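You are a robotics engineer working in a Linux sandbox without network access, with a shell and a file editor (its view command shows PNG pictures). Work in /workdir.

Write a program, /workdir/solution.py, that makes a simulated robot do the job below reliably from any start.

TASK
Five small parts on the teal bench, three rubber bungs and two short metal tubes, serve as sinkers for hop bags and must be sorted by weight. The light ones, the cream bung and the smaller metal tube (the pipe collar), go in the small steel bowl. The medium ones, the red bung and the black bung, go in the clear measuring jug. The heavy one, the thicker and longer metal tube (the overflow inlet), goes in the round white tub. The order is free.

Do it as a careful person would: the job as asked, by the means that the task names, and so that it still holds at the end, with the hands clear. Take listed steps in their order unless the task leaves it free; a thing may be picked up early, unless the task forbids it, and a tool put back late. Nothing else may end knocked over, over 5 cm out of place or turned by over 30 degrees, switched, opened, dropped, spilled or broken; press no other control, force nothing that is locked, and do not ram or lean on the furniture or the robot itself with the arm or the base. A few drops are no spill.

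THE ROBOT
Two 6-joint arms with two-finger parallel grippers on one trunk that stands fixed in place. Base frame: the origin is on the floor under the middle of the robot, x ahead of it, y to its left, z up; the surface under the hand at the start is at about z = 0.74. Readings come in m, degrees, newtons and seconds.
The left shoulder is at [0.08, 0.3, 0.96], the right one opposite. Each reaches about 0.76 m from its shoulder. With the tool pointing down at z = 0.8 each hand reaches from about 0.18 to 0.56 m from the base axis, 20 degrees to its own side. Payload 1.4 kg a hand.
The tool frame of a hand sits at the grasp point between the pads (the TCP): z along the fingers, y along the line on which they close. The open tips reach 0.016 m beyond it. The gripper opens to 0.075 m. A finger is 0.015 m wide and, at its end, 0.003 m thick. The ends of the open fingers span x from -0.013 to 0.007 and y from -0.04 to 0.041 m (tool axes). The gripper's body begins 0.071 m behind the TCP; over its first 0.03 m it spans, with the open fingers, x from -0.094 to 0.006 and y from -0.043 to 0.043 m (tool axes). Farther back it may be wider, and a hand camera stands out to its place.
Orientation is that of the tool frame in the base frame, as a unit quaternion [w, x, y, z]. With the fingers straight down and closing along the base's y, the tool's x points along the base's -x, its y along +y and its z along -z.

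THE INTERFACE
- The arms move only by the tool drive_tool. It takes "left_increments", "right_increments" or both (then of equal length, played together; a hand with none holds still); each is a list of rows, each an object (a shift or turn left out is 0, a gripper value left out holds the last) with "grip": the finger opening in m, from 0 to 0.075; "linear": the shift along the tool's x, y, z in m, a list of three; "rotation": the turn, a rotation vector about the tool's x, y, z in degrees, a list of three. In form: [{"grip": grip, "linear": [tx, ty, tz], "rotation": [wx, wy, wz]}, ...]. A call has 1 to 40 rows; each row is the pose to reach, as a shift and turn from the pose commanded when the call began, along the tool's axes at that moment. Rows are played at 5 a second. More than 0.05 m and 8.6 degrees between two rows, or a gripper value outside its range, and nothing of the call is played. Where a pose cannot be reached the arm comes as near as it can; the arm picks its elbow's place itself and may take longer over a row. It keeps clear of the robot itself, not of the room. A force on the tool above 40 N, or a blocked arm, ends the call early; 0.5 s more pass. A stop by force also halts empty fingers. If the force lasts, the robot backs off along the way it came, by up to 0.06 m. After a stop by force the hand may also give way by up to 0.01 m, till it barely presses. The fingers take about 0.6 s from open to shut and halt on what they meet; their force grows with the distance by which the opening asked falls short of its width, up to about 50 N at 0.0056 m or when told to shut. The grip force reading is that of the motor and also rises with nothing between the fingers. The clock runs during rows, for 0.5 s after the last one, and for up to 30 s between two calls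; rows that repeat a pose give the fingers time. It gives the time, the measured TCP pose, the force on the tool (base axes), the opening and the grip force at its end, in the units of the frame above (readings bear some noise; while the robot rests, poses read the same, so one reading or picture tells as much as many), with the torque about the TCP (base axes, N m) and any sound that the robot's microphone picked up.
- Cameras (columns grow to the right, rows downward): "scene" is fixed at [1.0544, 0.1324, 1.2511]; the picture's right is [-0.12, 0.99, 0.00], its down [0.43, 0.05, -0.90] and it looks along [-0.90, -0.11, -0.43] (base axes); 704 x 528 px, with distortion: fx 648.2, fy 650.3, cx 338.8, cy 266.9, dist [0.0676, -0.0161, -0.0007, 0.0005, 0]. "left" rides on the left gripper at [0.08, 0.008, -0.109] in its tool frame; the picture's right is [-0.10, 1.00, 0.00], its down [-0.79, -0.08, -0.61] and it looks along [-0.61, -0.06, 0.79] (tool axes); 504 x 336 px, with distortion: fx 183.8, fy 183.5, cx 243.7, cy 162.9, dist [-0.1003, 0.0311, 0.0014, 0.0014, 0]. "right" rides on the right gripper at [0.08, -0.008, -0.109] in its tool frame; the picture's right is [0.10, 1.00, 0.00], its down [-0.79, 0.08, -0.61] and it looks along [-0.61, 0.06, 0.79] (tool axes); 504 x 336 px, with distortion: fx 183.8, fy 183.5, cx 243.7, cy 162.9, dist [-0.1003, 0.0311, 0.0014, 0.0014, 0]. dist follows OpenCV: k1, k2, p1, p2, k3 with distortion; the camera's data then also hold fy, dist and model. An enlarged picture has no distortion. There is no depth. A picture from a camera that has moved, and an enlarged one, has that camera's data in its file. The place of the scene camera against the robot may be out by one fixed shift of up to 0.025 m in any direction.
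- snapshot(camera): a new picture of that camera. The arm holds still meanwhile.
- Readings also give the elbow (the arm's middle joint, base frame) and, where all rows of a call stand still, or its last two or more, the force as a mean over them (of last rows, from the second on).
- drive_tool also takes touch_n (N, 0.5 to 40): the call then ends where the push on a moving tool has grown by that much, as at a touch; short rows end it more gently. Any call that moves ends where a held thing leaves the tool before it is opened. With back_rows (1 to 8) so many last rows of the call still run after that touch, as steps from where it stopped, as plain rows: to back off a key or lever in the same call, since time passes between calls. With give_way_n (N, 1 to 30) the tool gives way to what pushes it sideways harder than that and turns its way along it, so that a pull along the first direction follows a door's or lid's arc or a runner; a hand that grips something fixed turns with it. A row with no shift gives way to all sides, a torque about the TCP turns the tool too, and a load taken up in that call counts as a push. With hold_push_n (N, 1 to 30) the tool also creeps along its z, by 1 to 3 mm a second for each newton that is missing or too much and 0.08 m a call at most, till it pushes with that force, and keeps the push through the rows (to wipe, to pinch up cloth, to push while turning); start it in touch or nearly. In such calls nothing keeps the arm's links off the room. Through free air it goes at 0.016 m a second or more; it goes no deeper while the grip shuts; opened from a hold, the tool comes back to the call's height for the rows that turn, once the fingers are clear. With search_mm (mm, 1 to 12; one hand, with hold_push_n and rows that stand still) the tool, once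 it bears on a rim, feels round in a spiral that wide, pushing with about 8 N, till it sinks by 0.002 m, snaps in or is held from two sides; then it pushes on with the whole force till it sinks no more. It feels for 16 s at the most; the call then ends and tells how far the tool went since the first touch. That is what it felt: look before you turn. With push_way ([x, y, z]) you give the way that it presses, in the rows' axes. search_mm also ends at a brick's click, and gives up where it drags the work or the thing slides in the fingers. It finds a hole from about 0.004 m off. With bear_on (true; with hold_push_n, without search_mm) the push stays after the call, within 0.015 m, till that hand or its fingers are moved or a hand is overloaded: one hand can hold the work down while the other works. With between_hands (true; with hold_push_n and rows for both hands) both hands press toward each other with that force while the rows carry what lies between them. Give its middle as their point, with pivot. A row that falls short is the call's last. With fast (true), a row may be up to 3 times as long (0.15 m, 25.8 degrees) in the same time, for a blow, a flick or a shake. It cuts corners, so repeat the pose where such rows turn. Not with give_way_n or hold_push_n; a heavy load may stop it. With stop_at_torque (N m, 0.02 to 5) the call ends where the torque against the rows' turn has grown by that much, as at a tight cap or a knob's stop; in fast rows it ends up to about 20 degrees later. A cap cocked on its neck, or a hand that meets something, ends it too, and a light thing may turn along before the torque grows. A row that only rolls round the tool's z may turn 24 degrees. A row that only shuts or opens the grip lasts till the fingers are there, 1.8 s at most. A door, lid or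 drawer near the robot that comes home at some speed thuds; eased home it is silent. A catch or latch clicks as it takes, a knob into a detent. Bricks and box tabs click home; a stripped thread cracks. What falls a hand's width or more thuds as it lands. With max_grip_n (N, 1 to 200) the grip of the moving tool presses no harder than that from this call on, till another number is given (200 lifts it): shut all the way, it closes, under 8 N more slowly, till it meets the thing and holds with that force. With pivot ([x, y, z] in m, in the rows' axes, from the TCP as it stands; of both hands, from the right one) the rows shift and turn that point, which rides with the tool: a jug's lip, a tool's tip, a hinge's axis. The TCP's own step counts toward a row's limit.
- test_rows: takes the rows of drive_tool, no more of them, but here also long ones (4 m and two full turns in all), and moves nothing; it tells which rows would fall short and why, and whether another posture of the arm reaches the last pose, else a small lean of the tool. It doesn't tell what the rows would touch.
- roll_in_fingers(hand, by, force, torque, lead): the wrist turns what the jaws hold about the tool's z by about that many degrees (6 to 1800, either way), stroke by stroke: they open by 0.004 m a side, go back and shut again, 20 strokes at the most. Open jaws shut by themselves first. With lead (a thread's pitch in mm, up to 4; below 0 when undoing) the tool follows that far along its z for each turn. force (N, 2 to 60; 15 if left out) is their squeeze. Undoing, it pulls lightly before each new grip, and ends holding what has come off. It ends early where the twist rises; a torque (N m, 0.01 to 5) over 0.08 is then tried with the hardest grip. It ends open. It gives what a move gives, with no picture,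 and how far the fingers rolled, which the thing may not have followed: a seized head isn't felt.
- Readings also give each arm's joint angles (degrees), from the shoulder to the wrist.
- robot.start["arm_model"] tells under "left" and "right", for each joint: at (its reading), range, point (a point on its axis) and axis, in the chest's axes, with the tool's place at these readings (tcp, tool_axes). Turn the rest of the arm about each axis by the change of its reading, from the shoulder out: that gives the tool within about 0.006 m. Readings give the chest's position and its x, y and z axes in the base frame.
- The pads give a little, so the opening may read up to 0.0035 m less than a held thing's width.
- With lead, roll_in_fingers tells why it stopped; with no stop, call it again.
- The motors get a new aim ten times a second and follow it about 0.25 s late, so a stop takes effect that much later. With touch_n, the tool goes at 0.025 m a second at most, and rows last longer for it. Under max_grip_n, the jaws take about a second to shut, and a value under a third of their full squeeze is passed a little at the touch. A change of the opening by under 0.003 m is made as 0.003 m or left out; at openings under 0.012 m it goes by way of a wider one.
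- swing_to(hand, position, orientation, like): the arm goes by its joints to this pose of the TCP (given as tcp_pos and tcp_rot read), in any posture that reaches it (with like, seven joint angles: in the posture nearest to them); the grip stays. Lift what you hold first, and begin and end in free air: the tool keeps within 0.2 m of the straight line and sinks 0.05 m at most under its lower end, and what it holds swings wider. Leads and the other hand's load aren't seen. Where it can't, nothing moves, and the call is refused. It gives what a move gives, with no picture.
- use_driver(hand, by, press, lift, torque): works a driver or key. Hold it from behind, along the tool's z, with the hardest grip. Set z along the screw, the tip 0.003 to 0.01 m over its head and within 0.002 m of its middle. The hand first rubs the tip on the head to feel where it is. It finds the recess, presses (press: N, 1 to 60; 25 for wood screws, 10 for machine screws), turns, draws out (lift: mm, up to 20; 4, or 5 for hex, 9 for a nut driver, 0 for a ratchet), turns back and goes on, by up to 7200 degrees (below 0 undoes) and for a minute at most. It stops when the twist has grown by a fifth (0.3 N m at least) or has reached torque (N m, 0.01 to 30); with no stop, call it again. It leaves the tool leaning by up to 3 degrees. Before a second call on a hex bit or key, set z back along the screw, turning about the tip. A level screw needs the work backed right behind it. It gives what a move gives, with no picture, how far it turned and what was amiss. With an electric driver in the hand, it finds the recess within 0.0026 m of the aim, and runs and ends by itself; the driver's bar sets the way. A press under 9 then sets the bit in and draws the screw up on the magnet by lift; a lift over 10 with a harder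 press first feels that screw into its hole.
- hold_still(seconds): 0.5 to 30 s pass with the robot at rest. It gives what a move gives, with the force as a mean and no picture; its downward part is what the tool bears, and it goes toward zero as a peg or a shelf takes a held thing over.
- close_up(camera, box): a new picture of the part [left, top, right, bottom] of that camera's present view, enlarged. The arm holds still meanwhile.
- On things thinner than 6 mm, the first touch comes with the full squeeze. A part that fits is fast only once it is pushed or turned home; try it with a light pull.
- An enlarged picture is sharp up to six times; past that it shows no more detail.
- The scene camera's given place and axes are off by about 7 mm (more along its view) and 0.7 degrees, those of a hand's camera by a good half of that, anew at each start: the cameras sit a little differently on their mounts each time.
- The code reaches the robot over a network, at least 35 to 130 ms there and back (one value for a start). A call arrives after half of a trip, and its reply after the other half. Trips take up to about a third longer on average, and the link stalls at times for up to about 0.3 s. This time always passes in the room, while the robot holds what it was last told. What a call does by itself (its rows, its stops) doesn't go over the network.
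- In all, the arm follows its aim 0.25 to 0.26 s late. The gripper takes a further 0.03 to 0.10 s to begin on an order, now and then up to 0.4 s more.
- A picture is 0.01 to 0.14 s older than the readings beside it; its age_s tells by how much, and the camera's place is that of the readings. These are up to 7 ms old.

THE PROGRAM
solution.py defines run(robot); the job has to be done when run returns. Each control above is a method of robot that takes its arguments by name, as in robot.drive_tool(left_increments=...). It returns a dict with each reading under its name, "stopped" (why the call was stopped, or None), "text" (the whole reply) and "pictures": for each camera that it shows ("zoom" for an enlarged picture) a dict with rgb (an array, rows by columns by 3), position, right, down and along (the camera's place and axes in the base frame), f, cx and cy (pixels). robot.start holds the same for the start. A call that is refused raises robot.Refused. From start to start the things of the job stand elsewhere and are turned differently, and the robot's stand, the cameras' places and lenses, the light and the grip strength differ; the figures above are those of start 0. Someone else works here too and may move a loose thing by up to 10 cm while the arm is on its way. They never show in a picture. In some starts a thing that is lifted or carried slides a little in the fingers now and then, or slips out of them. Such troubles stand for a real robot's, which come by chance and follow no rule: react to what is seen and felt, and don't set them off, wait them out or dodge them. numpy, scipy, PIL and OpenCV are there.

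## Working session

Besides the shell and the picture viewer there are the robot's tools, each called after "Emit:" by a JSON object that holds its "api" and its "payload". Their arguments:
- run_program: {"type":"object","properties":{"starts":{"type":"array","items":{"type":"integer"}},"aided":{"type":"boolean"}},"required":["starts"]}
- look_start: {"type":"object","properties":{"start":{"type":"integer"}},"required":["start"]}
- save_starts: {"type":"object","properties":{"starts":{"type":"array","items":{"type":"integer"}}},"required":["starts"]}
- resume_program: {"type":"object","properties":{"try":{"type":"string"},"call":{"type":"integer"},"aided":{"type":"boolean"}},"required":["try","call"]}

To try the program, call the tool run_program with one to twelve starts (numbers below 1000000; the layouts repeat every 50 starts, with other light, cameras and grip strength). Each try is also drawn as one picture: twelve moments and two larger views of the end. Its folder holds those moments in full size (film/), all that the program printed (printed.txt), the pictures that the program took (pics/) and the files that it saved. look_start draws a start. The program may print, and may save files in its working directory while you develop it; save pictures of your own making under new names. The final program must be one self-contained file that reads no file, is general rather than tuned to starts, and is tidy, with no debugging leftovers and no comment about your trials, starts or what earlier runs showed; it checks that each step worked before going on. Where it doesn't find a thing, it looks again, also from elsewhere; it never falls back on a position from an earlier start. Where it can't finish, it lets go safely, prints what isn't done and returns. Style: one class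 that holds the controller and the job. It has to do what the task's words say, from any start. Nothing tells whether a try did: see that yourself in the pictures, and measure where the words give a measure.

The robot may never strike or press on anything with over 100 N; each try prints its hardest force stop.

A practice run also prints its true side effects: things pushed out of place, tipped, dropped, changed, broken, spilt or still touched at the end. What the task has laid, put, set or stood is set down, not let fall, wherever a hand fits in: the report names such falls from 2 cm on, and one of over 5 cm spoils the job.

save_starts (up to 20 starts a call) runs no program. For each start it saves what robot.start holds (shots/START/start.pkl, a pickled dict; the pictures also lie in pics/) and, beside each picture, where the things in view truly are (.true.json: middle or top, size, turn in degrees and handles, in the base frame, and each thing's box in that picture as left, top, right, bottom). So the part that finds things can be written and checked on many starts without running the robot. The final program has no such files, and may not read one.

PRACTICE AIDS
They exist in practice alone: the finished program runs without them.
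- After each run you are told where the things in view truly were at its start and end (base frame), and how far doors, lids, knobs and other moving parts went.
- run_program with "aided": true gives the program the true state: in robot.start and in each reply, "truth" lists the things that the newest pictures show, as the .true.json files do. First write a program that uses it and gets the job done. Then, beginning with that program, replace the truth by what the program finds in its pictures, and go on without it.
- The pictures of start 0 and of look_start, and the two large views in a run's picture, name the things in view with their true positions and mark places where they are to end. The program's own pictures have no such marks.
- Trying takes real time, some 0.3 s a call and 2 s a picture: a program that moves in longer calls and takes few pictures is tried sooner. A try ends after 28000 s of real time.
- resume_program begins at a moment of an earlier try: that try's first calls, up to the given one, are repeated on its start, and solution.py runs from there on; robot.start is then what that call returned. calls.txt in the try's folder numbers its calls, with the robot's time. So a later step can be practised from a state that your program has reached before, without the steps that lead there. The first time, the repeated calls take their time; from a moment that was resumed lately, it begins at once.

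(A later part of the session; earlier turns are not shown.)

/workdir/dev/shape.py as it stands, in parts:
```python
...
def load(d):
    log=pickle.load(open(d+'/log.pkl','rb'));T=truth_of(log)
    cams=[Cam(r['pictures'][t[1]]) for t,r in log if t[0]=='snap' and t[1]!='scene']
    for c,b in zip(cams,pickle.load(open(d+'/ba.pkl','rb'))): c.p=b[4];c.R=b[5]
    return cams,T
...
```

Emit:
{"api": "run_program", "payload": {"starts": [5003,5008,5013,5017,5021,5026,5029,5033,5036,5041,5044,5047], "aided": false}}

```text
start 5003: the program ran to its end; ended at 359 s after 290 calls; force stops 0; side effects: none; picture: runs/052_start5003/film.png
truly, at the start (base frame, m): pipe collar middle [0.36, 0.27, 0.749], turned -90.0 degrees; weighing bowl middle [0.49, 0.269, 0.763], turned -66.0 degrees; rubber bung middle [0.257, 0.236, 0.754], turned 122.0 degrees; rubber bung middle [0.351, -0.011, 0.754], turned 69.0 degrees; measuring jug middle [0.573, 0.037, 0.812], turned 84.0 degrees; rubber bung middle [0.304, 0.088, 0.754], turned 32.0 degrees; overflow inlet middle [0.35, -0.14, 0.753], turned -90.0 degrees; grist tub middle [0.52, -0.15, 0.783], turned -90.0 degrees; teaspoon middle [0.52, -0.47, 0.747], turned -85.0 degrees; yeast glass middle [0.645, -0.31, 0.79], turned -90.0 degrees; lid middle [0.675, -0.11, 0.829], turned -83.0 degrees; hop jar middle [0.675, -0.11, 0.786], turned -83.0 degrees; crown cap middle [0.69, -0.5, 0.743], turned -90.0 degrees; grain scoop middle [0.715, 0.13, 0.761], turned -87.0 degrees; lid middle [0.6, -0.64, 0.859], turned -102.0 degrees; malt jar middle [0.6, -0.64, 0.801], turned -102.0 degrees
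truly, at the end (base frame, m): pipe collar middle [0.489, 0.289, 0.756], turned -89.0 degrees; weighing bowl middle [0.49, 0.269, 0.763], turned -66.0 degrees; rubber bung middle [0.489, 0.252, 0.761], turned -179.0 degrees; measuring jug middle [0.575, 0.035, 0.812], turned 84.0 degrees; overflow inlet middle [0.521, -0.149, 0.757], turned -74.0 degrees; grist tub middle [0.52, -0.15, 0.783], turned -90.0 degrees; teaspoon middle [0.52, -0.47, 0.747], turned -85.0 degrees; lid middle [0.6, -0.64, 0.859], turned -102.0 degrees; yeast glass middle [0.645, -0.31, 0.79], turned -90.0 degrees; malt jar middle [0.6, -0.64, 0.801], turned -102.0 degrees
truly, parts that move: kitchen scale tare button slides from 0 (shut) to 2 (open) mm: -0 at the start, -0 to -0 on the way, -0 at the end; left bench drawer slides from 0 (shut) to 340 (open) mm: 0 at the start, 0 to 0 on the way, 0 at the end

start 5008: the program ran to its end; ended at 365 s after 302 calls; force stops 0; side effects: none; picture: runs/052_start5008/film.png
truly, at the start (base frame, m): pipe collar middle [0.36, 0.27, 0.749], turned -90.0 degrees; weighing bowl middle [0.486, 0.377, 0.763], turned -109.0 degrees; rubber bung middle [0.427, 0.132, 0.754], turned 144.0 degrees; rubber bung middle [0.348, 0.012, 0.754], turned 3.0 degrees; measuring jug middle [0.575, 0.06, 0.812], turned 0.0 degrees; rubber bung middle [0.233, 0.1, 0.754], turned 93.0 degrees; overflow inlet middle [0.35, -0.14, 0.753], turned -90.0 degrees; grist tub middle [0.504, -0.142, 0.783], turned -116.0 degrees; teaspoon middle [0.52, -0.47, 0.747], turned -85.0 degrees; yeast glass middle [0.645, -0.31, 0.79], turned -90.0 degrees; lid middle [0.675, -0.11, 0.829], turned -83.0 degrees; hop jar middle [0.675, -0.11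, 0.786], turned -83.0 degrees; grain scoop middle [0.715, 0.13, 0.761], turned -87.0 degrees; lid middle [0.6, -0.64, 0.859], turned -102.0 degrees; malt jar middle [0.6, -0.64, 0.801], turned -102.0 degrees; kitchen scale tare button middle [0.764, -0.125, 0.759], slid to -0.0 (shut 0.0, open 0.002)
truly, at the end (base frame, m): pipe collar middle [0.481, 0.394, 0.756], turned -75.0 degrees; weighing bowl middle [0.486, 0.377, 0.763], turned -109.0 degrees; rubber bung middle [0.49, 0.361, 0.761], turned -171.0 degrees; measuring jug middle [0.575, 0.059, 0.812], turned 0.0 degrees; overflow inlet middle [0.493, -0.228, 0.757], turned -75.0 degrees; grist tub middle [0.493, -0.226, 0.783], turned -115.0 degrees; teaspoon middle [0.52, -0.47, 0.747], turned -85.0 degrees; lid middle [0.6, -0.64, 0.859], turned -102.0 degrees; yeast glass middle [0.645, -0.31, 0.79], turned -90.0 degrees; middle bench drawer middle [0.4, -0.19, 0.628], slid to 0.0 (shut 0.0, open 0.34); malt jar middle [0.6, -0.64, 0.801], turned -102.0 degrees
truly, parts that move: kitchen scale tare button slides from 0 (shut) to 2 (open) mm: -0 at the start, -0 to -0 on the way, -0 at the end; middle bench drawer slides from 0 (shut) to 340 (open) mm: 0 at the start, 0 to 0 on the way, 0 at the end; left bench drawer slides from 0 (shut) to 340 (open) mm: 0 at the start, 0 to 0 on the way, 0 at the end; right bench drawer slides from 0 (shut) to 340 (open) mm: 0 at the start, 0 to 0 on the way, 0 at the end
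Setback: the right hand finds no room.

start 5013: the program ran to its end; ended at 328 s after 284 calls; force stops 0; side effects: none; picture: runs/052_start5013/film.png
truly, at the start (base frame, m): pipe collar middle [0.36, 0.27, 0.749], turned -90.0 degrees; weighing bowl middle [0.46, 0.392, 0.763], turned 0.0 degrees; rubber bung middle [0.304, 0.211, 0.754], turned 74.0 degrees; rubber bung middle [0.429, 0.032, 0.754], turned 40.0 degrees; measuring jug middle [0.599, 0.115, 0.812], turned 91.0 degrees; rubber bung middle [0.431, 0.126, 0.754], turned 95.0 degrees; overflow inlet middle [0.35, -0.14, 0.753], turned -90.0 degrees; grist tub middle [0.514, -0.117, 0.783], turned 98.0 degrees; teaspoon middle [0.52, -0.47, 0.747], turned -85.0 degrees; yeast glass middle [0.645, -0.31, 0.79], turned -90.0 degrees; lid middle [0.675, -0.11, 0.829], turned -83.0 degrees; crown cap middle [0.69, -0.44, 0.743], turned -90.0 degrees; hop jar middle [0.675, -0.11, 0.786], turned -83.0 degrees; crown cap middle [0.69, -0.5, 0.743], turned -90.0 degrees; grain scoop middle [0.715, 0.13, 0.761], turned -87.0 degrees; lid middle [0.6, -0.64, 0.859], turned -102.0 degrees
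truly, at the end (base frame, m): pipe collar middle [0.455, 0.409, 0.756], turned -77.0 degrees; weighing bowl middle [0.46, 0.392, 0.763], turned 0.0 degrees; rubber bung middle [0.463, 0.377, 0.761], turned 105.0 degrees; measuring jug middle [0.603, 0.114, 0.812], turned 92.0 degrees; overflow inlet middle [0.514, -0.118, 0.757], turned -75.0 degrees; grist tub middle [0.514, -0.117, 0.783], turned 98.0 degrees; teaspoon middle [0.52, -0.47, 0.747], turned -85.0 degrees; lid middle [0.6, -0.64, 0.859], turned -102.0 degrees; yeast glass middle [0.645, -0.31, 0.79], turned -90.0 degrees; malt jar middle [0.6, -0.64, 0.801], turned -102.0 degrees
truly, parts that move: kitchen scale tare button slides from 0 (shut) to 2 (open) mm: -0 at the start, -0 to -0 on the way, -0 at the end

start 5017: the program ran to its end; ended at 343 s after 278 calls; force stops 0; side effects: none; picture: runs/052_start5017/film.png
truly, at the start (base frame, m): pipe collar middle [0.41, 0.27, 0.749], turned -90.0 degrees; weighing bowl middle [0.623, 0.373, 0.763], turned -155.0 degrees; rubber bung middle [0.318, 0.152, 0.754], turned 92.0 degrees; rubber bung middle [0.343, -0.076, 0.754], turned -4.0 degrees; measuring jug middle [0.597, 0.062, 0.812], turned 71.0 degrees; rubber bung middle [0.299, 0.031, 0.754], turned 143.0 degrees; overflow inlet middle [0.4, -0.14, 0.753], turned -90.0 degrees; grist tub middle [0.551, -0.192, 0.783], turned -80.0 degrees; left bench drawer middle [0.45, 0.26, 0.628], slid to 0.0 (shut 0.0, open 0.34); teaspoon middle [0.57, -0.47, 0.747], turned -85.0 degrees; yeast glass middle [0.695, -0.31, 0.79], turned -90.0 degrees; crown cap middle [0.74, -0.5, 0.743], turned -90.0 degrees; lid middle [0.65, -0.64, 0.859], turned -102.0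 degrees; grain scoop middle [0.765, 0.13, 0.761], turned -87.0 degrees; malt jar middle [0.65, -0.64, 0.801], turned -102.0 degrees
truly, at the end (base frame, m): pipe collar middle [0.627, 0.353, 0.756], turned -75.0 degrees; weighing bowl middle [0.623, 0.373, 0.763], turned -155.0 degrees; rubber bung middle [0.617, 0.387, 0.761], turned 133.0 degrees; measuring jug middle [0.599, 0.061, 0.812], turned 71.0 degrees; overflow inlet middle [0.552, -0.192, 0.757], turned -75.0 degrees; grist tub middle [0.551, -0.192, 0.783], turned -80.0 degrees; teaspoon middle [0.57, -0.47, 0.747], turned -85.0 degrees; left bench drawer middle [0.45, 0.26, 0.628], slid to 0.0 (shut 0.0, open 0.34); right bench drawer middle [0.45, -0.64, 0.628], slid to 0.0 (shut 0.0, open 0.34); middle bench drawer middle [0.45, -0.19, 0.628], slid to 0.0 (shut 0.0, open 0.34); lid middle [0.65, -0.64, 0.859], turned -102.0 degrees
truly, parts that move: left bench drawer slides from 0 (shut) to 340 (open) mm: 0 at the start, 0 to 0 on the way, 0 at the end; middle bench drawer slides from 0 (shut) to 340 (open) mm: 0 at the start, 0 to 0 on the way, 0 at the end; right bench drawer slides from 0 (shut) to 340 (open) mm: 0 at the start, 0 to 0 on the way, 0 at the end; kitchen scale tare button slides from 0 (shut) to 2 (open) mm: -0 at the start, -0 to -0 on the way, -0 at the end

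start 5021: the program ran to its end; ended at 352 s after 290 calls; force stops 0; side effects: none; picture: runs/052_start5021/film.png
truly, at the start (base frame, m): pipe collar middle [0.36, 0.22, 0.749], turned -90.0 degrees; weighing bowl middle [0.539, 0.279, 0.763], turned -172.0 degrees; rubber bung middle [0.42, 0.222, 0.754], turned 34.0 degrees; rubber bung middle [0.251, -0.011, 0.754], turned -160.0 degrees; measuring jug middle [0.574, 0.049, 0.812], turned 75.0 degrees; rubber bung middle [0.382, 0.144, 0.754], turned -20.0 degrees; overflow inlet middle [0.35, -0.19, 0.753], turned -90.0 degrees; grist tub middle [0.52, -0.155, 0.783], turned -81.0 degrees; yeast glass middle [0.645, -0.36, 0.79], turned -90.0 degrees; teaspoon middle [0.52, -0.52, 0.747], turned -85.0 degrees; lid middle [0.675, -0.16, 0.829], turned -83.0 degrees; hop jar middle [0.675, -0.16, 0.786], turned -83.0 degrees; kitchen scale tare button middle [0.764, -0.175, 0.759], slid to -0.0 (shut 0.0, open 0.002); crown cap middle [0.69, -0.55, 0.743], turned -90.0 degrees; grain scoop middle [0.715, 0.08, 0.761], turned -87.0 degrees; lid middle [0.6, -0.69, 0.859], turned -102.0 degrees
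truly, at the end (base frame, m): pipe collar middle [0.541, 0.257, 0.756], turned -83.0 degrees; weighing bowl middle [0.539, 0.279, 0.763], turned -172.0 degrees; rubber bung middle [0.538, 0.294, 0.761], turned 34.0 degrees; measuring jug middle [0.576, 0.048, 0.812], turned 75.0 degrees; overflow inlet middle [0.522, -0.157, 0.757], turned -75.0 degrees; grist tub middle [0.52, -0.155, 0.783], turned -82.0 degrees; teaspoon middle [0.52, -0.52, 0.747], turned -85.0 degrees; middle bench drawer middle [0.4, -0.24, 0.628], slid to 0.0 (shut 0.0, open 0.34); yeast glass middle [0.645, -0.36, 0.79], turned -90.0 degrees; lid middle [0.6, -0.69, 0.859], turned -102.0 degrees; malt jar middle [0.6, -0.69, 0.801], turned -102.0 degrees
truly, parts that move: kitchen scale tare button slides from 0 (shut) to 2 (open) mm: -0 at the start, -0 to -0 on the way, -0 at the end; middle bench drawer slides from 0 (shut) to 340 (open) mm: 0 at the start, 0 to 0 on the way, 0 at the end

start 5026: the program ran to its end; ended at 362 s after 283 calls; force stops 0; side effects: none; picture: runs/052_start5026/film.png
truly, at the start (base frame, m): pipe collar middle [0.41, 0.22, 0.749], turned -90.0 degrees; weighing bowl middle [0.638, 0.359, 0.763], turned 172.0 degrees; rubber bung middle [0.419, 0.093, 0.754], turned -104.0 degrees; rubber bung middle [0.436, -0.115, 0.754], turned -176.0 degrees; measuring jug middle [0.61, 0.033, 0.812], turned 15.0 degrees; rubber bung middle [0.402, 0.008, 0.754], turned 26.0 degrees; overflow inlet middle [0.4, -0.19, 0.753], turned -90.0 degrees; grist tub middle [0.543, -0.242, 0.783], turned -167.0 degrees; yeast glass middle [0.695, -0.36, 0.79], turned -90.0 degrees; teaspoon middle [0.57, -0.52, 0.747], turned -85.0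 degrees; lid middle [0.725, -0.16, 0.829], turned -83.0 degrees; hop jar middle [0.725, -0.16, 0.786], turned -83.0 degrees; crown cap middle [0.74, -0.49, 0.743], turned -90.0 degrees; crown cap middle [0.74, -0.55, 0.743], turned -90.0 degrees; grain scoop middle [0.765, 0.08, 0.761], turned -87.0 degrees
truly, at the end (base frame, m): pipe collar middle [0.638, 0.381, 0.756], turned -90.0 degrees; weighing bowl middle [0.638, 0.359, 0.763], turned 172.0 degrees; rubber bung middle [0.64, 0.343, 0.761], turned -74.0 degrees; measuring jug middle [0.614, 0.031, 0.812], turned 15.0 degrees; grist tub middle [0.543, -0.242, 0.783], turned -167.0 degrees; teaspoon middle [0.57, -0.52, 0.747], turned -85.0 degrees; middle bench drawer middle [0.45, -0.24, 0.628], slid to 0.0 (shut 0.0, open 0.34); left bench drawer middle [0.45, 0.21, 0.628], slid to 0.0 (shut 0.0, open 0.34)
truly, parts that move: middle bench drawer slides from 0 (shut) to 340 (open) mm: 0 at the start, 0 to 0 on the way, 0 at the end; left bench drawer slides from 0 (shut) to 340 (open) mm: 0 at the start, 0 to 0 on the way, 0 at the end; kitchen scale tare button slides from 0 (shut) to 2 (open) mm: -0 at the start, -0 to -0 on the way, -0 at the end

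start 5029: the program ran to its end; ended at 345 s after 286 calls; force stops 0; side effects: none; picture: runs/052_start5029/film.png
truly, at the start (base frame, m): pipe collar middle [0.41, 0.22, 0.749], turned -90.0 degrees; weighing bowl middle [0.617, 0.208, 0.763], turned 7.0 degrees; rubber bung middle [0.441, 0.128, 0.754], turned 77.0 degrees; rubber bung middle [0.328, -0.114, 0.754], turned -81.0 degrees; measuring jug middle [0.586, 0.026, 0.812], turned -38.0 degrees; rubber bung middle [0.41, -0.073, 0.754], turned 149.0 degrees; overflow inlet middle [0.4, -0.19, 0.753], turned -90.0 degrees; grist tub middle [0.541, -0.307, 0.783], turned 79.0 degrees; yeast glass middle [0.695, -0.36, 0.79], turned -90.0 degrees; teaspoon middle [0.57, -0.52, 0.747], turned -85.0 degrees; lid middle [0.725, -0.16, 0.829], turned -83.0 degrees; hop jar middle [0.725, -0.16, 0.786], turned -83.0 degrees; grain scoop middle [0.765, 0.08, 0.761], turned -87.0 degrees
truly, at the end (base frame, m): pipe collar middle [0.629, 0.224, 0.756], turned -120.0 degrees; weighing bowl middle [0.617, 0.208, 0.763], turned 7.0 degrees; rubber bung middle [0.612, 0.192, 0.761], turned 92.0 degrees; measuring jug middle [0.591, 0.024, 0.812], turned -38.0 degrees; overflow inlet middle [0.544, -0.308, 0.757], turned -90.0 degrees; grist tub middle [0.541, -0.307, 0.783], turned 79.0 degrees; teaspoon middle [0.57, -0.52, 0.747], turned -85.0 degrees; middle bench drawer middle [0.45, -0.24, 0.628], slid to 0.0 (shut 0.0, open 0.34); left bench drawer middle [0.45, 0.21, 0.628], slid to 0.0 (shut 0.0, open 0.34)
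truly, parts that move: middle bench drawer slides from 0 (shut) to 340 (open) mm: 0 at the start, 0 to 0 on the way, 0 at the end; left bench drawer slides from 0 (shut) to 340 (open) mm: 0 at the start, 0 to 0 on the way, 0 at the end

start 5033: the program ran to its end; ended at 336 s after 281 calls; force stops 0; side effects: none; picture: runs/052_start5033/film.png
truly, at the start (base frame, m): pipe collar middle [0.36, 0.17, 0.749], turned -90.0 degrees; weighing bowl middle [0.544, 0.141, 0.763], turned 35.0 degrees; rubber bung middle [0.397, 0.096, 0.754], turned 8.0 degrees; rubber bung middle [0.348, -0.164, 0.754], turned -96.0 degrees; measuring jug middle [0.526, -0.047, 0.812], turned 2.0 degrees; rubber bung middle [0.262, 0.001, 0.754], turned 150.0 degrees; overflow inlet middle [0.35, -0.24, 0.753], turned -90.0 degrees; grist tub middle [0.529, -0.235, 0.783], turned -96.0 degrees; yeast glass middle [0.645, -0.41, 0.79], turned -90.0 degrees; lid middle [0.675, -0.21, 0.829], turned -83.0 degrees; hop jar middle [0.675, -0.21, 0.786], turned -83.0 degrees; teaspoon middle [0.52, -0.57, 0.747], turned -85.0 degrees; kitchen scale tare button middle [0.764, -0.225, 0.759], slid to -0.0 (shut 0.0, open 0.002); crown cap middle [0.69, -0.54, 0.743], turned -90.0 degrees; grain scoop middle [0.715, 0.03, 0.761], turned -87.0 degrees; grain bowl middle [0.829, 0.301, 0.79], turned -75.0 degrees
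truly, at the end (base frame, m): pipe collar middle [0.549, 0.161, 0.756], turned -105.0 degrees; weighing bowl middle [0.544, 0.141, 0.763], turned 35.0 degrees; rubber bung middle [0.539, 0.125, 0.761], turned 23.0 degrees; measuring jug middle [0.531, -0.044, 0.812], turned 2.0 degrees; grist tub middle [0.529, -0.235, 0.783], turned -96.0 degrees; teaspoon middle [0.52, -0.57, 0.747], turned -85.0 degrees; middle bench drawer middle [0.4, -0.29, 0.628], slid to 0.0 (shut 0.0, open 0.34); yeast glass middle [0.645, -0.41, 0.79], turned -90.0 degrees; left bench drawer middle [0.4, 0.16, 0.628], slid to 0.0 (shut 0.0, open 0.34)
truly, parts that move: kitchen scale tare button slides from 0 (shut) to 2 (open) mm: -0 at the start, -0 to -0 on the way, -0 at the end; middle bench drawer slides from 0 (shut) to 340 (open) mm: 0 at the start, 0 to 0 on the way, 0 at the end; left bench drawer slides from 0 (shut) to 340 (open) mm: 0 at the start, 0 to 0 on the way, 0 at the end

start 5036: the program ran to its end; ended at 325 s after 278 calls; force stops 0; side effects: none; picture: runs/052_start5036/film.png
truly, at the start (base frame, m): pipe collar middle [0.41, 0.22, 0.749], turned -90.0 degrees; weighing bowl middle [0.54, 0.25, 0.763], turned -101.0 degrees; rubber bung middle [0.374, 0.026, 0.754], turned -149.0 degrees; rubber bung middle [0.293, -0.098, 0.754], turned 75.0 degrees; measuring jug middle [0.526, -0.035, 0.812], turned 103.0 degrees; rubber bung middle [0.304, 0.002, 0.754], turned -15.0 degrees; overflow inlet middle [0.4, -0.19, 0.753], turned -90.0 degrees; grist tub middle [0.538, -0.227, 0.783], turned -179.0 degrees; middle bench drawer middle [0.45, -0.24, 0.628], slid to 0.0 (shut 0.0, open 0.34); left bench drawer middle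 [0.45, 0.21, 0.628], slid to 0.0 (shut 0.0, open 0.34); yeast glass middle [0.695, -0.36, 0.79], turned -90.0 degrees; teaspoon middle [0.57, -0.52, 0.747], turned -85.0 degrees; lid middle [0.725, -0.16, 0.829], turned -83.0 degrees; hop jar middle [0.725, -0.16, 0.786], turned -83.0 degrees; crown cap middle [0.74, -0.55, 0.743], turned -90.0 degrees
truly, at the end (base frame, m): pipe collar middle [0.54, 0.233, 0.756], turned -89.0 degrees; weighing bowl middle [0.54, 0.25, 0.763], turned -101.0 degrees; rubber bung middle [0.54, 0.265, 0.761], turned -134.0 degrees; measuring jug middle [0.532, -0.032, 0.812], turned 104.0 degrees; grist tub middle [0.538, -0.227, 0.783], turned -179.0 degrees; teaspoon middle [0.57, -0.52, 0.747], turned -85.0 degrees; middle bench drawer middle [0.45, -0.24, 0.628], slid to 0.0 (shut 0.0, open 0.34); left bench drawer middle [0.45, 0.21, 0.628], slid to 0.0 (shut 0.0, open 0.34); yeast glass middle [0.695, -0.36, 0.79], turned -90.0 degrees
truly, parts that move: middle bench drawer slides from 0 (shut) to 340 (open) mm: 0 at the start, 0 to 0 on the way, 0 at the end; left bench drawer slides from 0 (shut) to 340 (open) mm: 0 at the start, 0 to 0 on the way, 0 at the end

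start 5041: the program ran to its end; ended at 349 s after 291 calls; force stops 0; side effects: none; picture: runs/052_start5041/film.png
truly, at the start (base frame, m): pipe collar middle [0.41, 0.27, 0.749], turned -90.0 degrees; weighing bowl middle [0.576, 0.416, 0.763], turned 102.0 degrees; rubber bung middle [0.413, 0.188, 0.754], turned 124.0 degrees; rubber bung middle [0.402, -0.003, 0.754], turned 159.0 degrees; measuring jug middle [0.573, 0.041, 0.812], turned -5.0 degrees; rubber bung middle [0.305, 0.023, 0.754], turned -173.0 degrees; overflow inlet middle [0.4, -0.14, 0.753], turned -90.0 degrees; grist tub middle [0.549, -0.194, 0.783], turned 86.0 degrees; teaspoon middle [0.57, -0.47, 0.747], turned -85.0 degrees; yeast glass middle [0.695, -0.31, 0.79], turned -90.0 degrees; lid middle [0.725, -0.11, 0.829], turned -83.0 degrees; hop jar middle [0.725, -0.11, 0.786], turned -83.0 degrees; crown cap middle [0.74, -0.44, 0.743], turned -90.0 degrees; crown cap middle [0.74, -0.5, 0.743], turned -90.0 degrees; lid middle [0.65, -0.64, 0.859], turned -102.0 degrees; grain scoop middle [0.765, 0.13, 0.761], turned -87.0 degrees
truly, at the end (base frame, m): pipe collar middle [0.582, 0.397, 0.756], turned -75.0 degrees; weighing bowl middle [0.576, 0.416, 0.763], turned 102.0 degrees; rubber bung middle [0.571, 0.432, 0.761], turned 154.0 degrees; measuring jug middle [0.579, 0.039, 0.812], turned -5.0 degrees; overflow inlet middle [0.549, -0.195, 0.757], turned -75.0 degrees; grist tub middle [0.549, -0.194, 0.783], turned 86.0 degrees; teaspoon middle [0.57, -0.47, 0.747], turned -85.0 degrees; left bench drawer middle [0.45, 0.26, 0.628], slid to 0.0 (shut 0.0, open 0.34); right bench drawer middle [0.45, -0.64, 0.628], slid to 0.0 (shut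 0.0, open 0.34); middle bench drawer middle [0.45, -0.19, 0.628], slid to 0.0 (shut 0.0, open 0.34); lid middle [0.65, -0.64, 0.859], turned -102.0 degrees
truly, parts that move: middle bench drawer slides from 0 (shut) to 340 (open) mm: 0 at the start, 0 to 0 on the way, 0 at the end; left bench drawer slides from 0 (shut) to 340 (open) mm: 0 at the start, 0 to 0 on the way, 0 at the end; kitchen scale tare button slides from 0 (shut) to 2 (open) mm: -0 at the start, -0 to -0 on the way, -0 at the end; right bench drawer slides from 0 (shut) to 340 (open) mm: 0 at the start, 0 to 0 on the way, 0 at the end

start 5044: the program ran to its end; ended at 349 s after 281 calls; force stops 0; side effects: none; picture: runs/052_start5044/film.png
truly, at the start (base frame, m): pipe collar middle [0.36, 0.27, 0.749], turned -90.0 degrees; weighing bowl middle [0.539, 0.397, 0.763], turned -153.0 degrees; rubber bung middle [0.273, 0.132, 0.754], turned -176.0 degrees; rubber bung middle [0.357, -0.067, 0.754], turned 106.0 degrees; measuring jug middle [0.549, -0.003, 0.812], turned 80.0 degrees; rubber bung middle [0.403, 0.062, 0.754], turned -161.0 degrees; overflow inlet middle [0.35, -0.14, 0.753], turned -90.0 degrees; grist tub middle [0.497, -0.212, 0.783], turned -109.0 degrees; teaspoon middle [0.52, -0.47, 0.747], turned -85.0 degrees; yeast glass middle [0.645, -0.31, 0.79], turned -90.0 degrees; lid middle [0.675, -0.11, 0.829], turned -83.0 degrees; crown cap middle [0.69, -0.5, 0.743], turned -90.0 degrees; grain scoop middle [0.715, 0.13, 0.761], turned -87.0 degrees; lid middle [0.6, -0.64, 0.859], turned -102.0 degrees; malt jar middle [0.6, -0.64, 0.801], turned -102.0 degrees; beer bottle middle [0.83, -0.38, 0.853], turned -67.0 degrees
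truly, at the end (base frame, m): pipe collar middle [0.546, 0.377, 0.756], turned -69.0 degrees; weighing bowl middle [0.539, 0.397, 0.763], turned -153.0 degrees; rubber bung middle [0.534, 0.411, 0.761], turned -102.0 degrees; measuring jug middle [0.554, 0.0, 0.812], turned 81.0 degrees; overflow inlet middle [0.498, -0.213, 0.757], turned -75.0 degrees; grist tub middle [0.497, -0.212, 0.783], turned -109.0 degrees; teaspoon middle [0.52, -0.47, 0.747], turned -85.0 degrees; lid middle [0.6, -0.64, 0.859], turned -102.0 degrees; yeast glass middle [0.645, -0.31, 0.79], turned -90.0 degrees; middle bench drawer middle [0.4, -0.19, 0.628], slid to 0.0 (shut 0.0, open 0.34); malt jar middle [0.6, -0.64, 0.801], turned -102.0 degrees
truly, parts that move: kitchen scale tare button slides from 0 (shut) to 2 (open) mm: -0 at the start, -0 to -0 on the way, -0 at the end; middle bench drawer slides from 0 (shut) to 340 (open) mm: 0 at the start, 0 to 0 on the way, 0 at the end; left bench drawer slides from 0 (shut) to 340 (open) mm: 0 at the start, 0 to 0 on the way, 0 at the end; dial turns from 0 (shut) to 355 (open) degrees: 0 at the start, 0 to 0 on the way, 0 at the end

start 5047: the program ran to its end; ended at 352 s after 279 calls; force stops 0; side effects: none; picture: runs/052_start5047/film.png
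truly, at the start (base frame, m): pipe collar middle [0.36, 0.22, 0.749], turned -90.0 degrees; weighing bowl middle [0.443, 0.32, 0.763], turned -84.0 degrees; rubber bung middle [0.262, 0.14, 0.754], turned -97.0 degrees; rubber bung middle [0.252, -0.083, 0.754], turned 26.0 degrees; measuring jug middle [0.518, 0.051, 0.812], turned 17.0 degrees; rubber bung middle [0.349, -0.062, 0.754], turned -157.0 degrees; overflow inlet middle [0.35, -0.19, 0.753], turned -90.0 degrees; grist tub middle [0.504, -0.182, 0.783], turned -117.0 degrees; left bench drawer middle [0.4, 0.21, 0.628], slid to 0.0 (shut 0.0, open 0.34); yeast glass middle [0.645, -0.36, 0.79], turned -90.0 degrees; teaspoon middle [0.52, -0.52, 0.747], turned -85.0 degrees; lid middle [0.675, -0.16, 0.829], turned -83.0 degrees; hop jar middle [0.675, -0.16, 0.786], turned -83.0 degrees; grain scoop middle [0.715, 0.08, 0.761], turned -87.0 degrees; crown cap middle [0.69, -0.55, 0.743], turned -90.0 degrees; lid middle [0.6, -0.69, 0.859], turned -102.0 degrees
truly, at the end (base frame, m): pipe collar middle [0.444, 0.338, 0.756], turned -93.0 degrees; weighing bowl middle [0.443, 0.32, 0.763], turned -84.0 degrees; rubber bung middle [0.442, 0.303, 0.761], turned -37.0 degrees; measuring jug middle [0.519, 0.051, 0.812], turned 17.0 degrees; overflow inlet middle [0.506, -0.183, 0.757], turned -75.0 degrees; grist tub middle [0.504, -0.182, 0.783], turned -118.0 degrees; teaspoon middle [0.52, -0.52, 0.747], turned -85.0 degrees; yeast glass middle [0.645, -0.36, 0.79], turned -90.0 degrees; left bench drawer middle [0.4, 0.21, 0.628], slid to 0.0 (shut 0.0, open 0.34); lid middle [0.6, -0.69, 0.859], turned -102.0 degrees; malt jar middle [0.6, -0.69, 0.801], turned -102.0 degrees
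truly, parts that move: left bench drawer slides from 0 (shut) to 340 (open) mm: 0 at the start, 0 to 0 on the way, 0 at the end; kitchen scale tare button slides from 0 (shut) to 2 (open) mm: -0 at the start, -0 to -0 on the way, -0 at the end; middle bench drawer slides from 0 (shut) to 340 (open) mm: 0 at the start, 0 to 0 on the way, 0 at the end
```

```bash
cd /workdir; export OMP_NUM_THREADS=1 OPENBLAS_NUM_THREADS=1; rm -f /tmp/v[0-9].png; python src/verify.py 052_start5003,0.575,0.035,0.52,-0.15 052_start5008,0.575,0.059,0.493,-0.226 052_start5013,0.603,0.114,0.514,-0.117 052_start5017,0.599,0.061,0.551,-0.192 052_start5021,0.576,0.048,0.52,-0.155 052_start5026,0.614,0.031,0.543,-0.242 052_start5029,0.591,0.024,0.541,-0.307 052_start5033,0.531,-0.044,0.529,-0.235 052_start5036,0.532,-0.032,0.538,-0.227 052_start5041,0.579,0.039,0.549,-0.194 052_start5044,0.554,0.0,0.497,-0.212 052_start5047,0.519,0.051,0.504,-0.182; ls /tmp/v?.png; for d in runs/052_*; do echo "== $d $(cat $d/printed.txt)"; done; ls runs/052_start5008; head -5 runs/052_start5008/calls.txt | cut -c1-250
```

```text
/tmp/v0.png
/tmp/v1.png
/tmp/v2.png
== runs/052_start5003 
== runs/052_start5008 Setback: the right hand finds no room.
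== runs/052_start5013 
== runs/052_start5017 
== runs/052_start5021 
== runs/052_start5026 
== runs/052_start5029 
== runs/052_start5033 
== runs/052_start5036 
== runs/052_start5041 
== runs/052_start5044 
== runs/052_start5047 
calls.txt
film
film.png
pics
printed.txt
solution.py
1 0.1 s test_rows
2 1.7 s drive_tool
3 1.8 s snapshot
4 2.0 s test_rows
5 4.4 s drive_tool
```

View /workdir/runs/052_start5008/film.png

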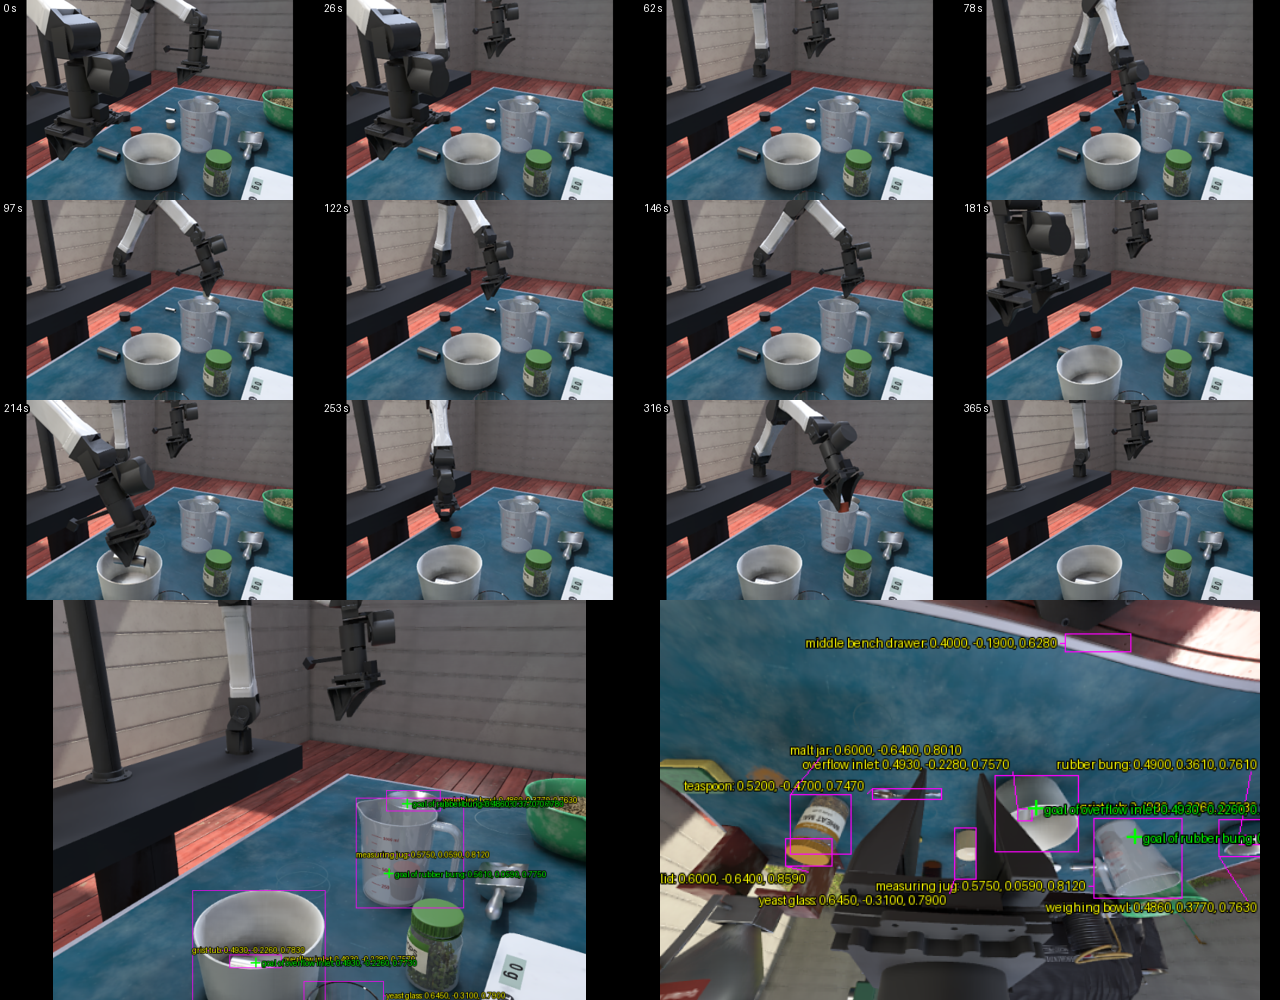

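View /tmp/v0.png

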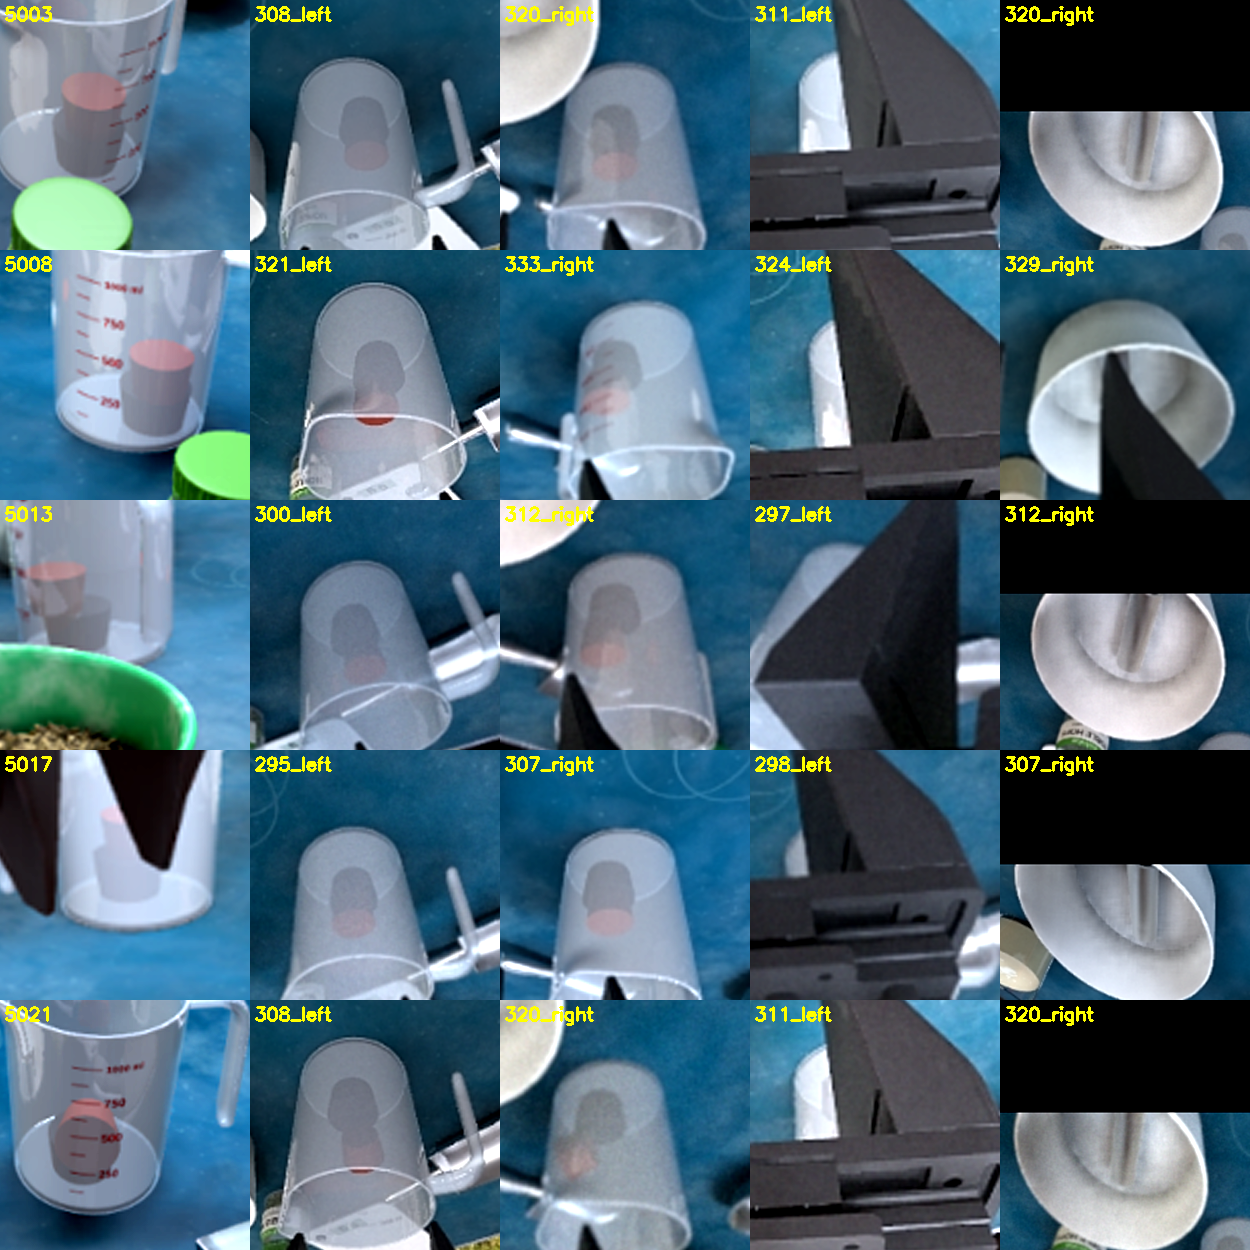

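View /tmp/v1.png

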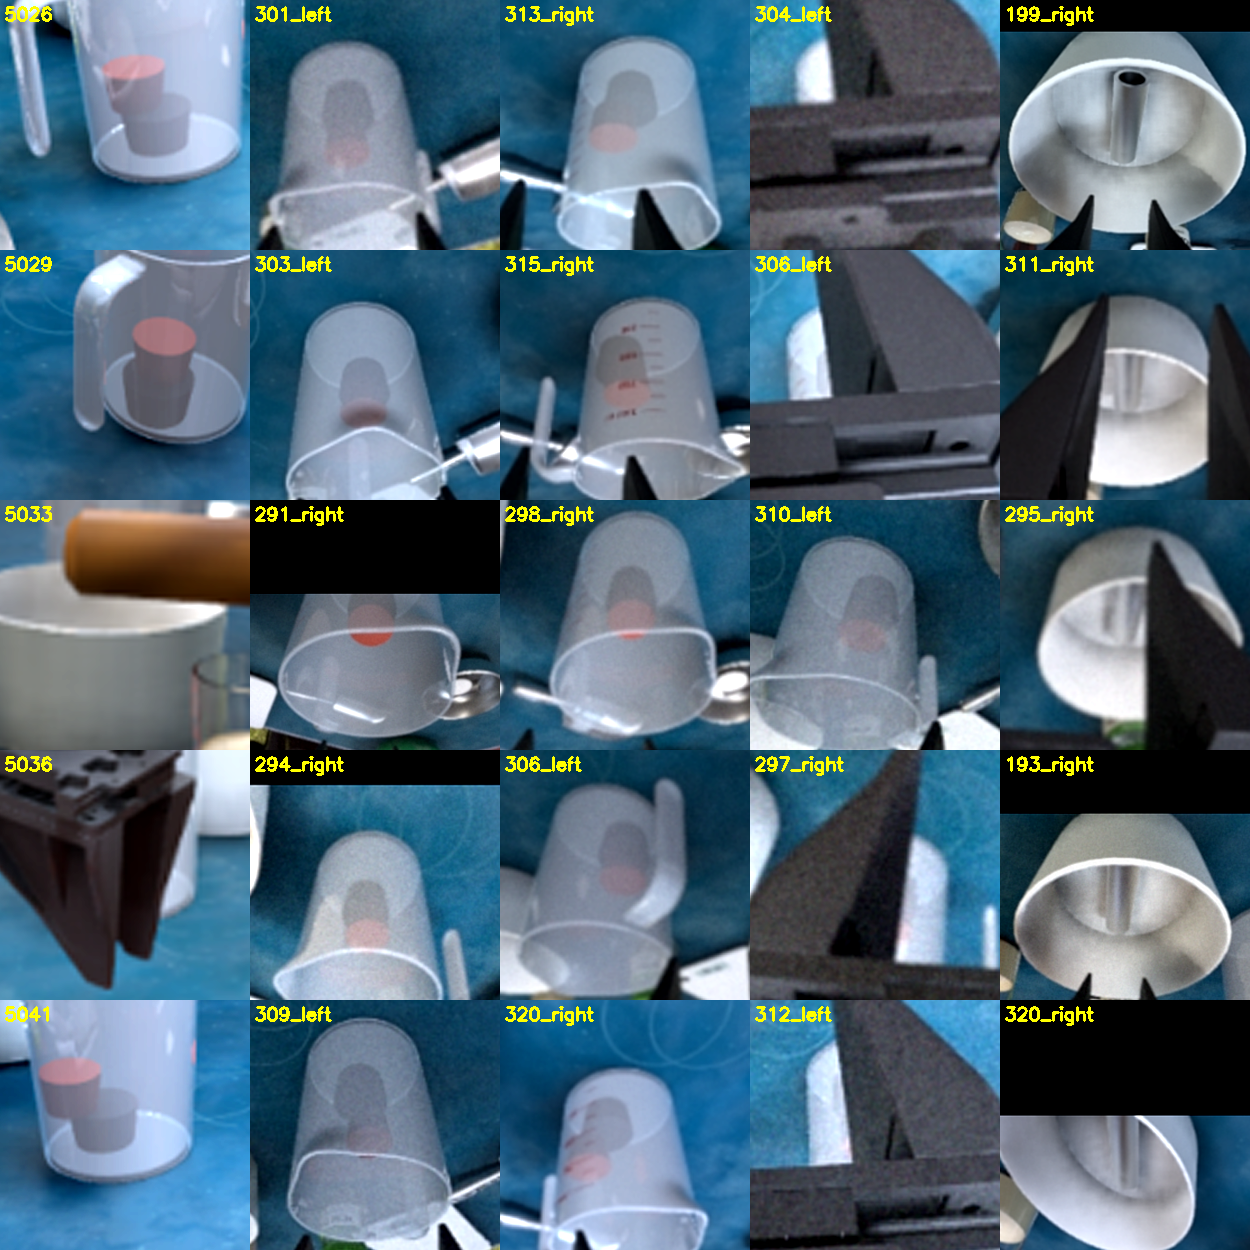

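View /tmp/v2.png

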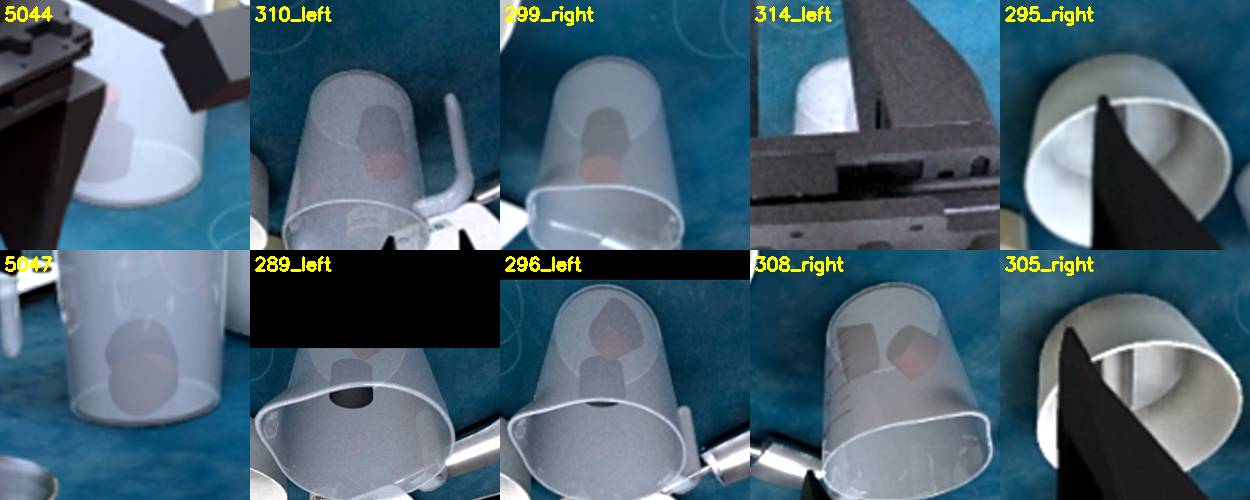

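```bash
cd /workdir; export OMP_NUM_THREADS=1 OPENBLAS_NUM_THREADS=1; ls -d runs/050_*; for d in runs/050_* runs/051_* runs/052_*; do md5sum < $d/solution.py; done | sort | uniq -c; P=$(python - <<'E'
import json,glob
o={}
for f in glob.glob('shots/14/**/*.true.json',recursive=True):
    d=json.load(open(f))
    L=d if isinstance(d,list) else next(v for v in d.values() if isinstance(v,list))
    for t in L:
        if isinstance(t,dict) and t.get('name') in('measuring jug','grist tub'): o[t['name']]=t.get('middle')
print(','.join(str(v) for k in('measuring jug','grist tub') for v in o[k][:2]))
E
); echo $P; rm -f /tmp/v[0-9].png; python src/verify.py 050_start3043,0.566,-0.051,0.559,-0.262 050_start2001,0.586,-0.045,0.538,-0.355 050_start2038,0.566,-0.024,0.504,-0.254 050_start3014,$P; ls /tmp/v?.png; md5sum solution.py
```

```text
runs/050_start2001
runs/050_start2038
runs/050_start3014
runs/050_start3043
     26 33e62017d19b5f74e34f15bfaa6172dc  -

33e62017d19b5f74e34f15bfaa6172dc  solution.py
Traceback (most recent call last):
  File "<stdin>", line 8, in <module>
  File "<stdin>", line 8, in <genexpr>
TypeError: 'NoneType' object is not subscriptable
Traceback (most recent call last):
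  File "/workdir/src/verify.py", line 12, in <module>
    d,jx,jy,tx,ty=a.split(','); jug=[float(jx),float(jy),0.78]; tub=[float(tx),float(ty),0.757]
    ^^^^^^^^^^^^^
ValueError: not enough values to unpack (expected 5, got 2)
ls: cannot access '/tmp/v?.png': No such file or directory
```

```bash
cd /workdir; export OMP_NUM_THREADS=1 OPENBLAS_NUM_THREADS=1; P=$(python - <<'E'
import json,glob
o={}
for f in glob.glob('shots/14/**/*.true.json',recursive=True):
    d=json.load(open(f))
    L=d if isinstance(d,list) else next(v for v in d.values() if isinstance(v,list))
    for t in L:
        if isinstance(t,dict) and t.get('name') in('measuring jug','grist tub'):
            o[t['name']]=next(v for k,v in t.items() if isinstance(v,list) and len(v)==3 and 0.7<v[2]<0.95)
print(','.join(str(v) for k in('measuring jug','grist tub') for v in o[k][:2]))
E
); echo $P; rm -f /tmp/v[0-9].png; python src/verify.py 050_start3043,0.566,-0.051,0.559,-0.262 050_start2001,0.586,-0.045,0.538,-0.355 050_start2038,0.566,-0.024,0.504,-0.254 050_start3014,$P; ls /tmp/v?.png
```

```text
0.564,-0.026,0.492,-0.237
/tmp/v0.png
```

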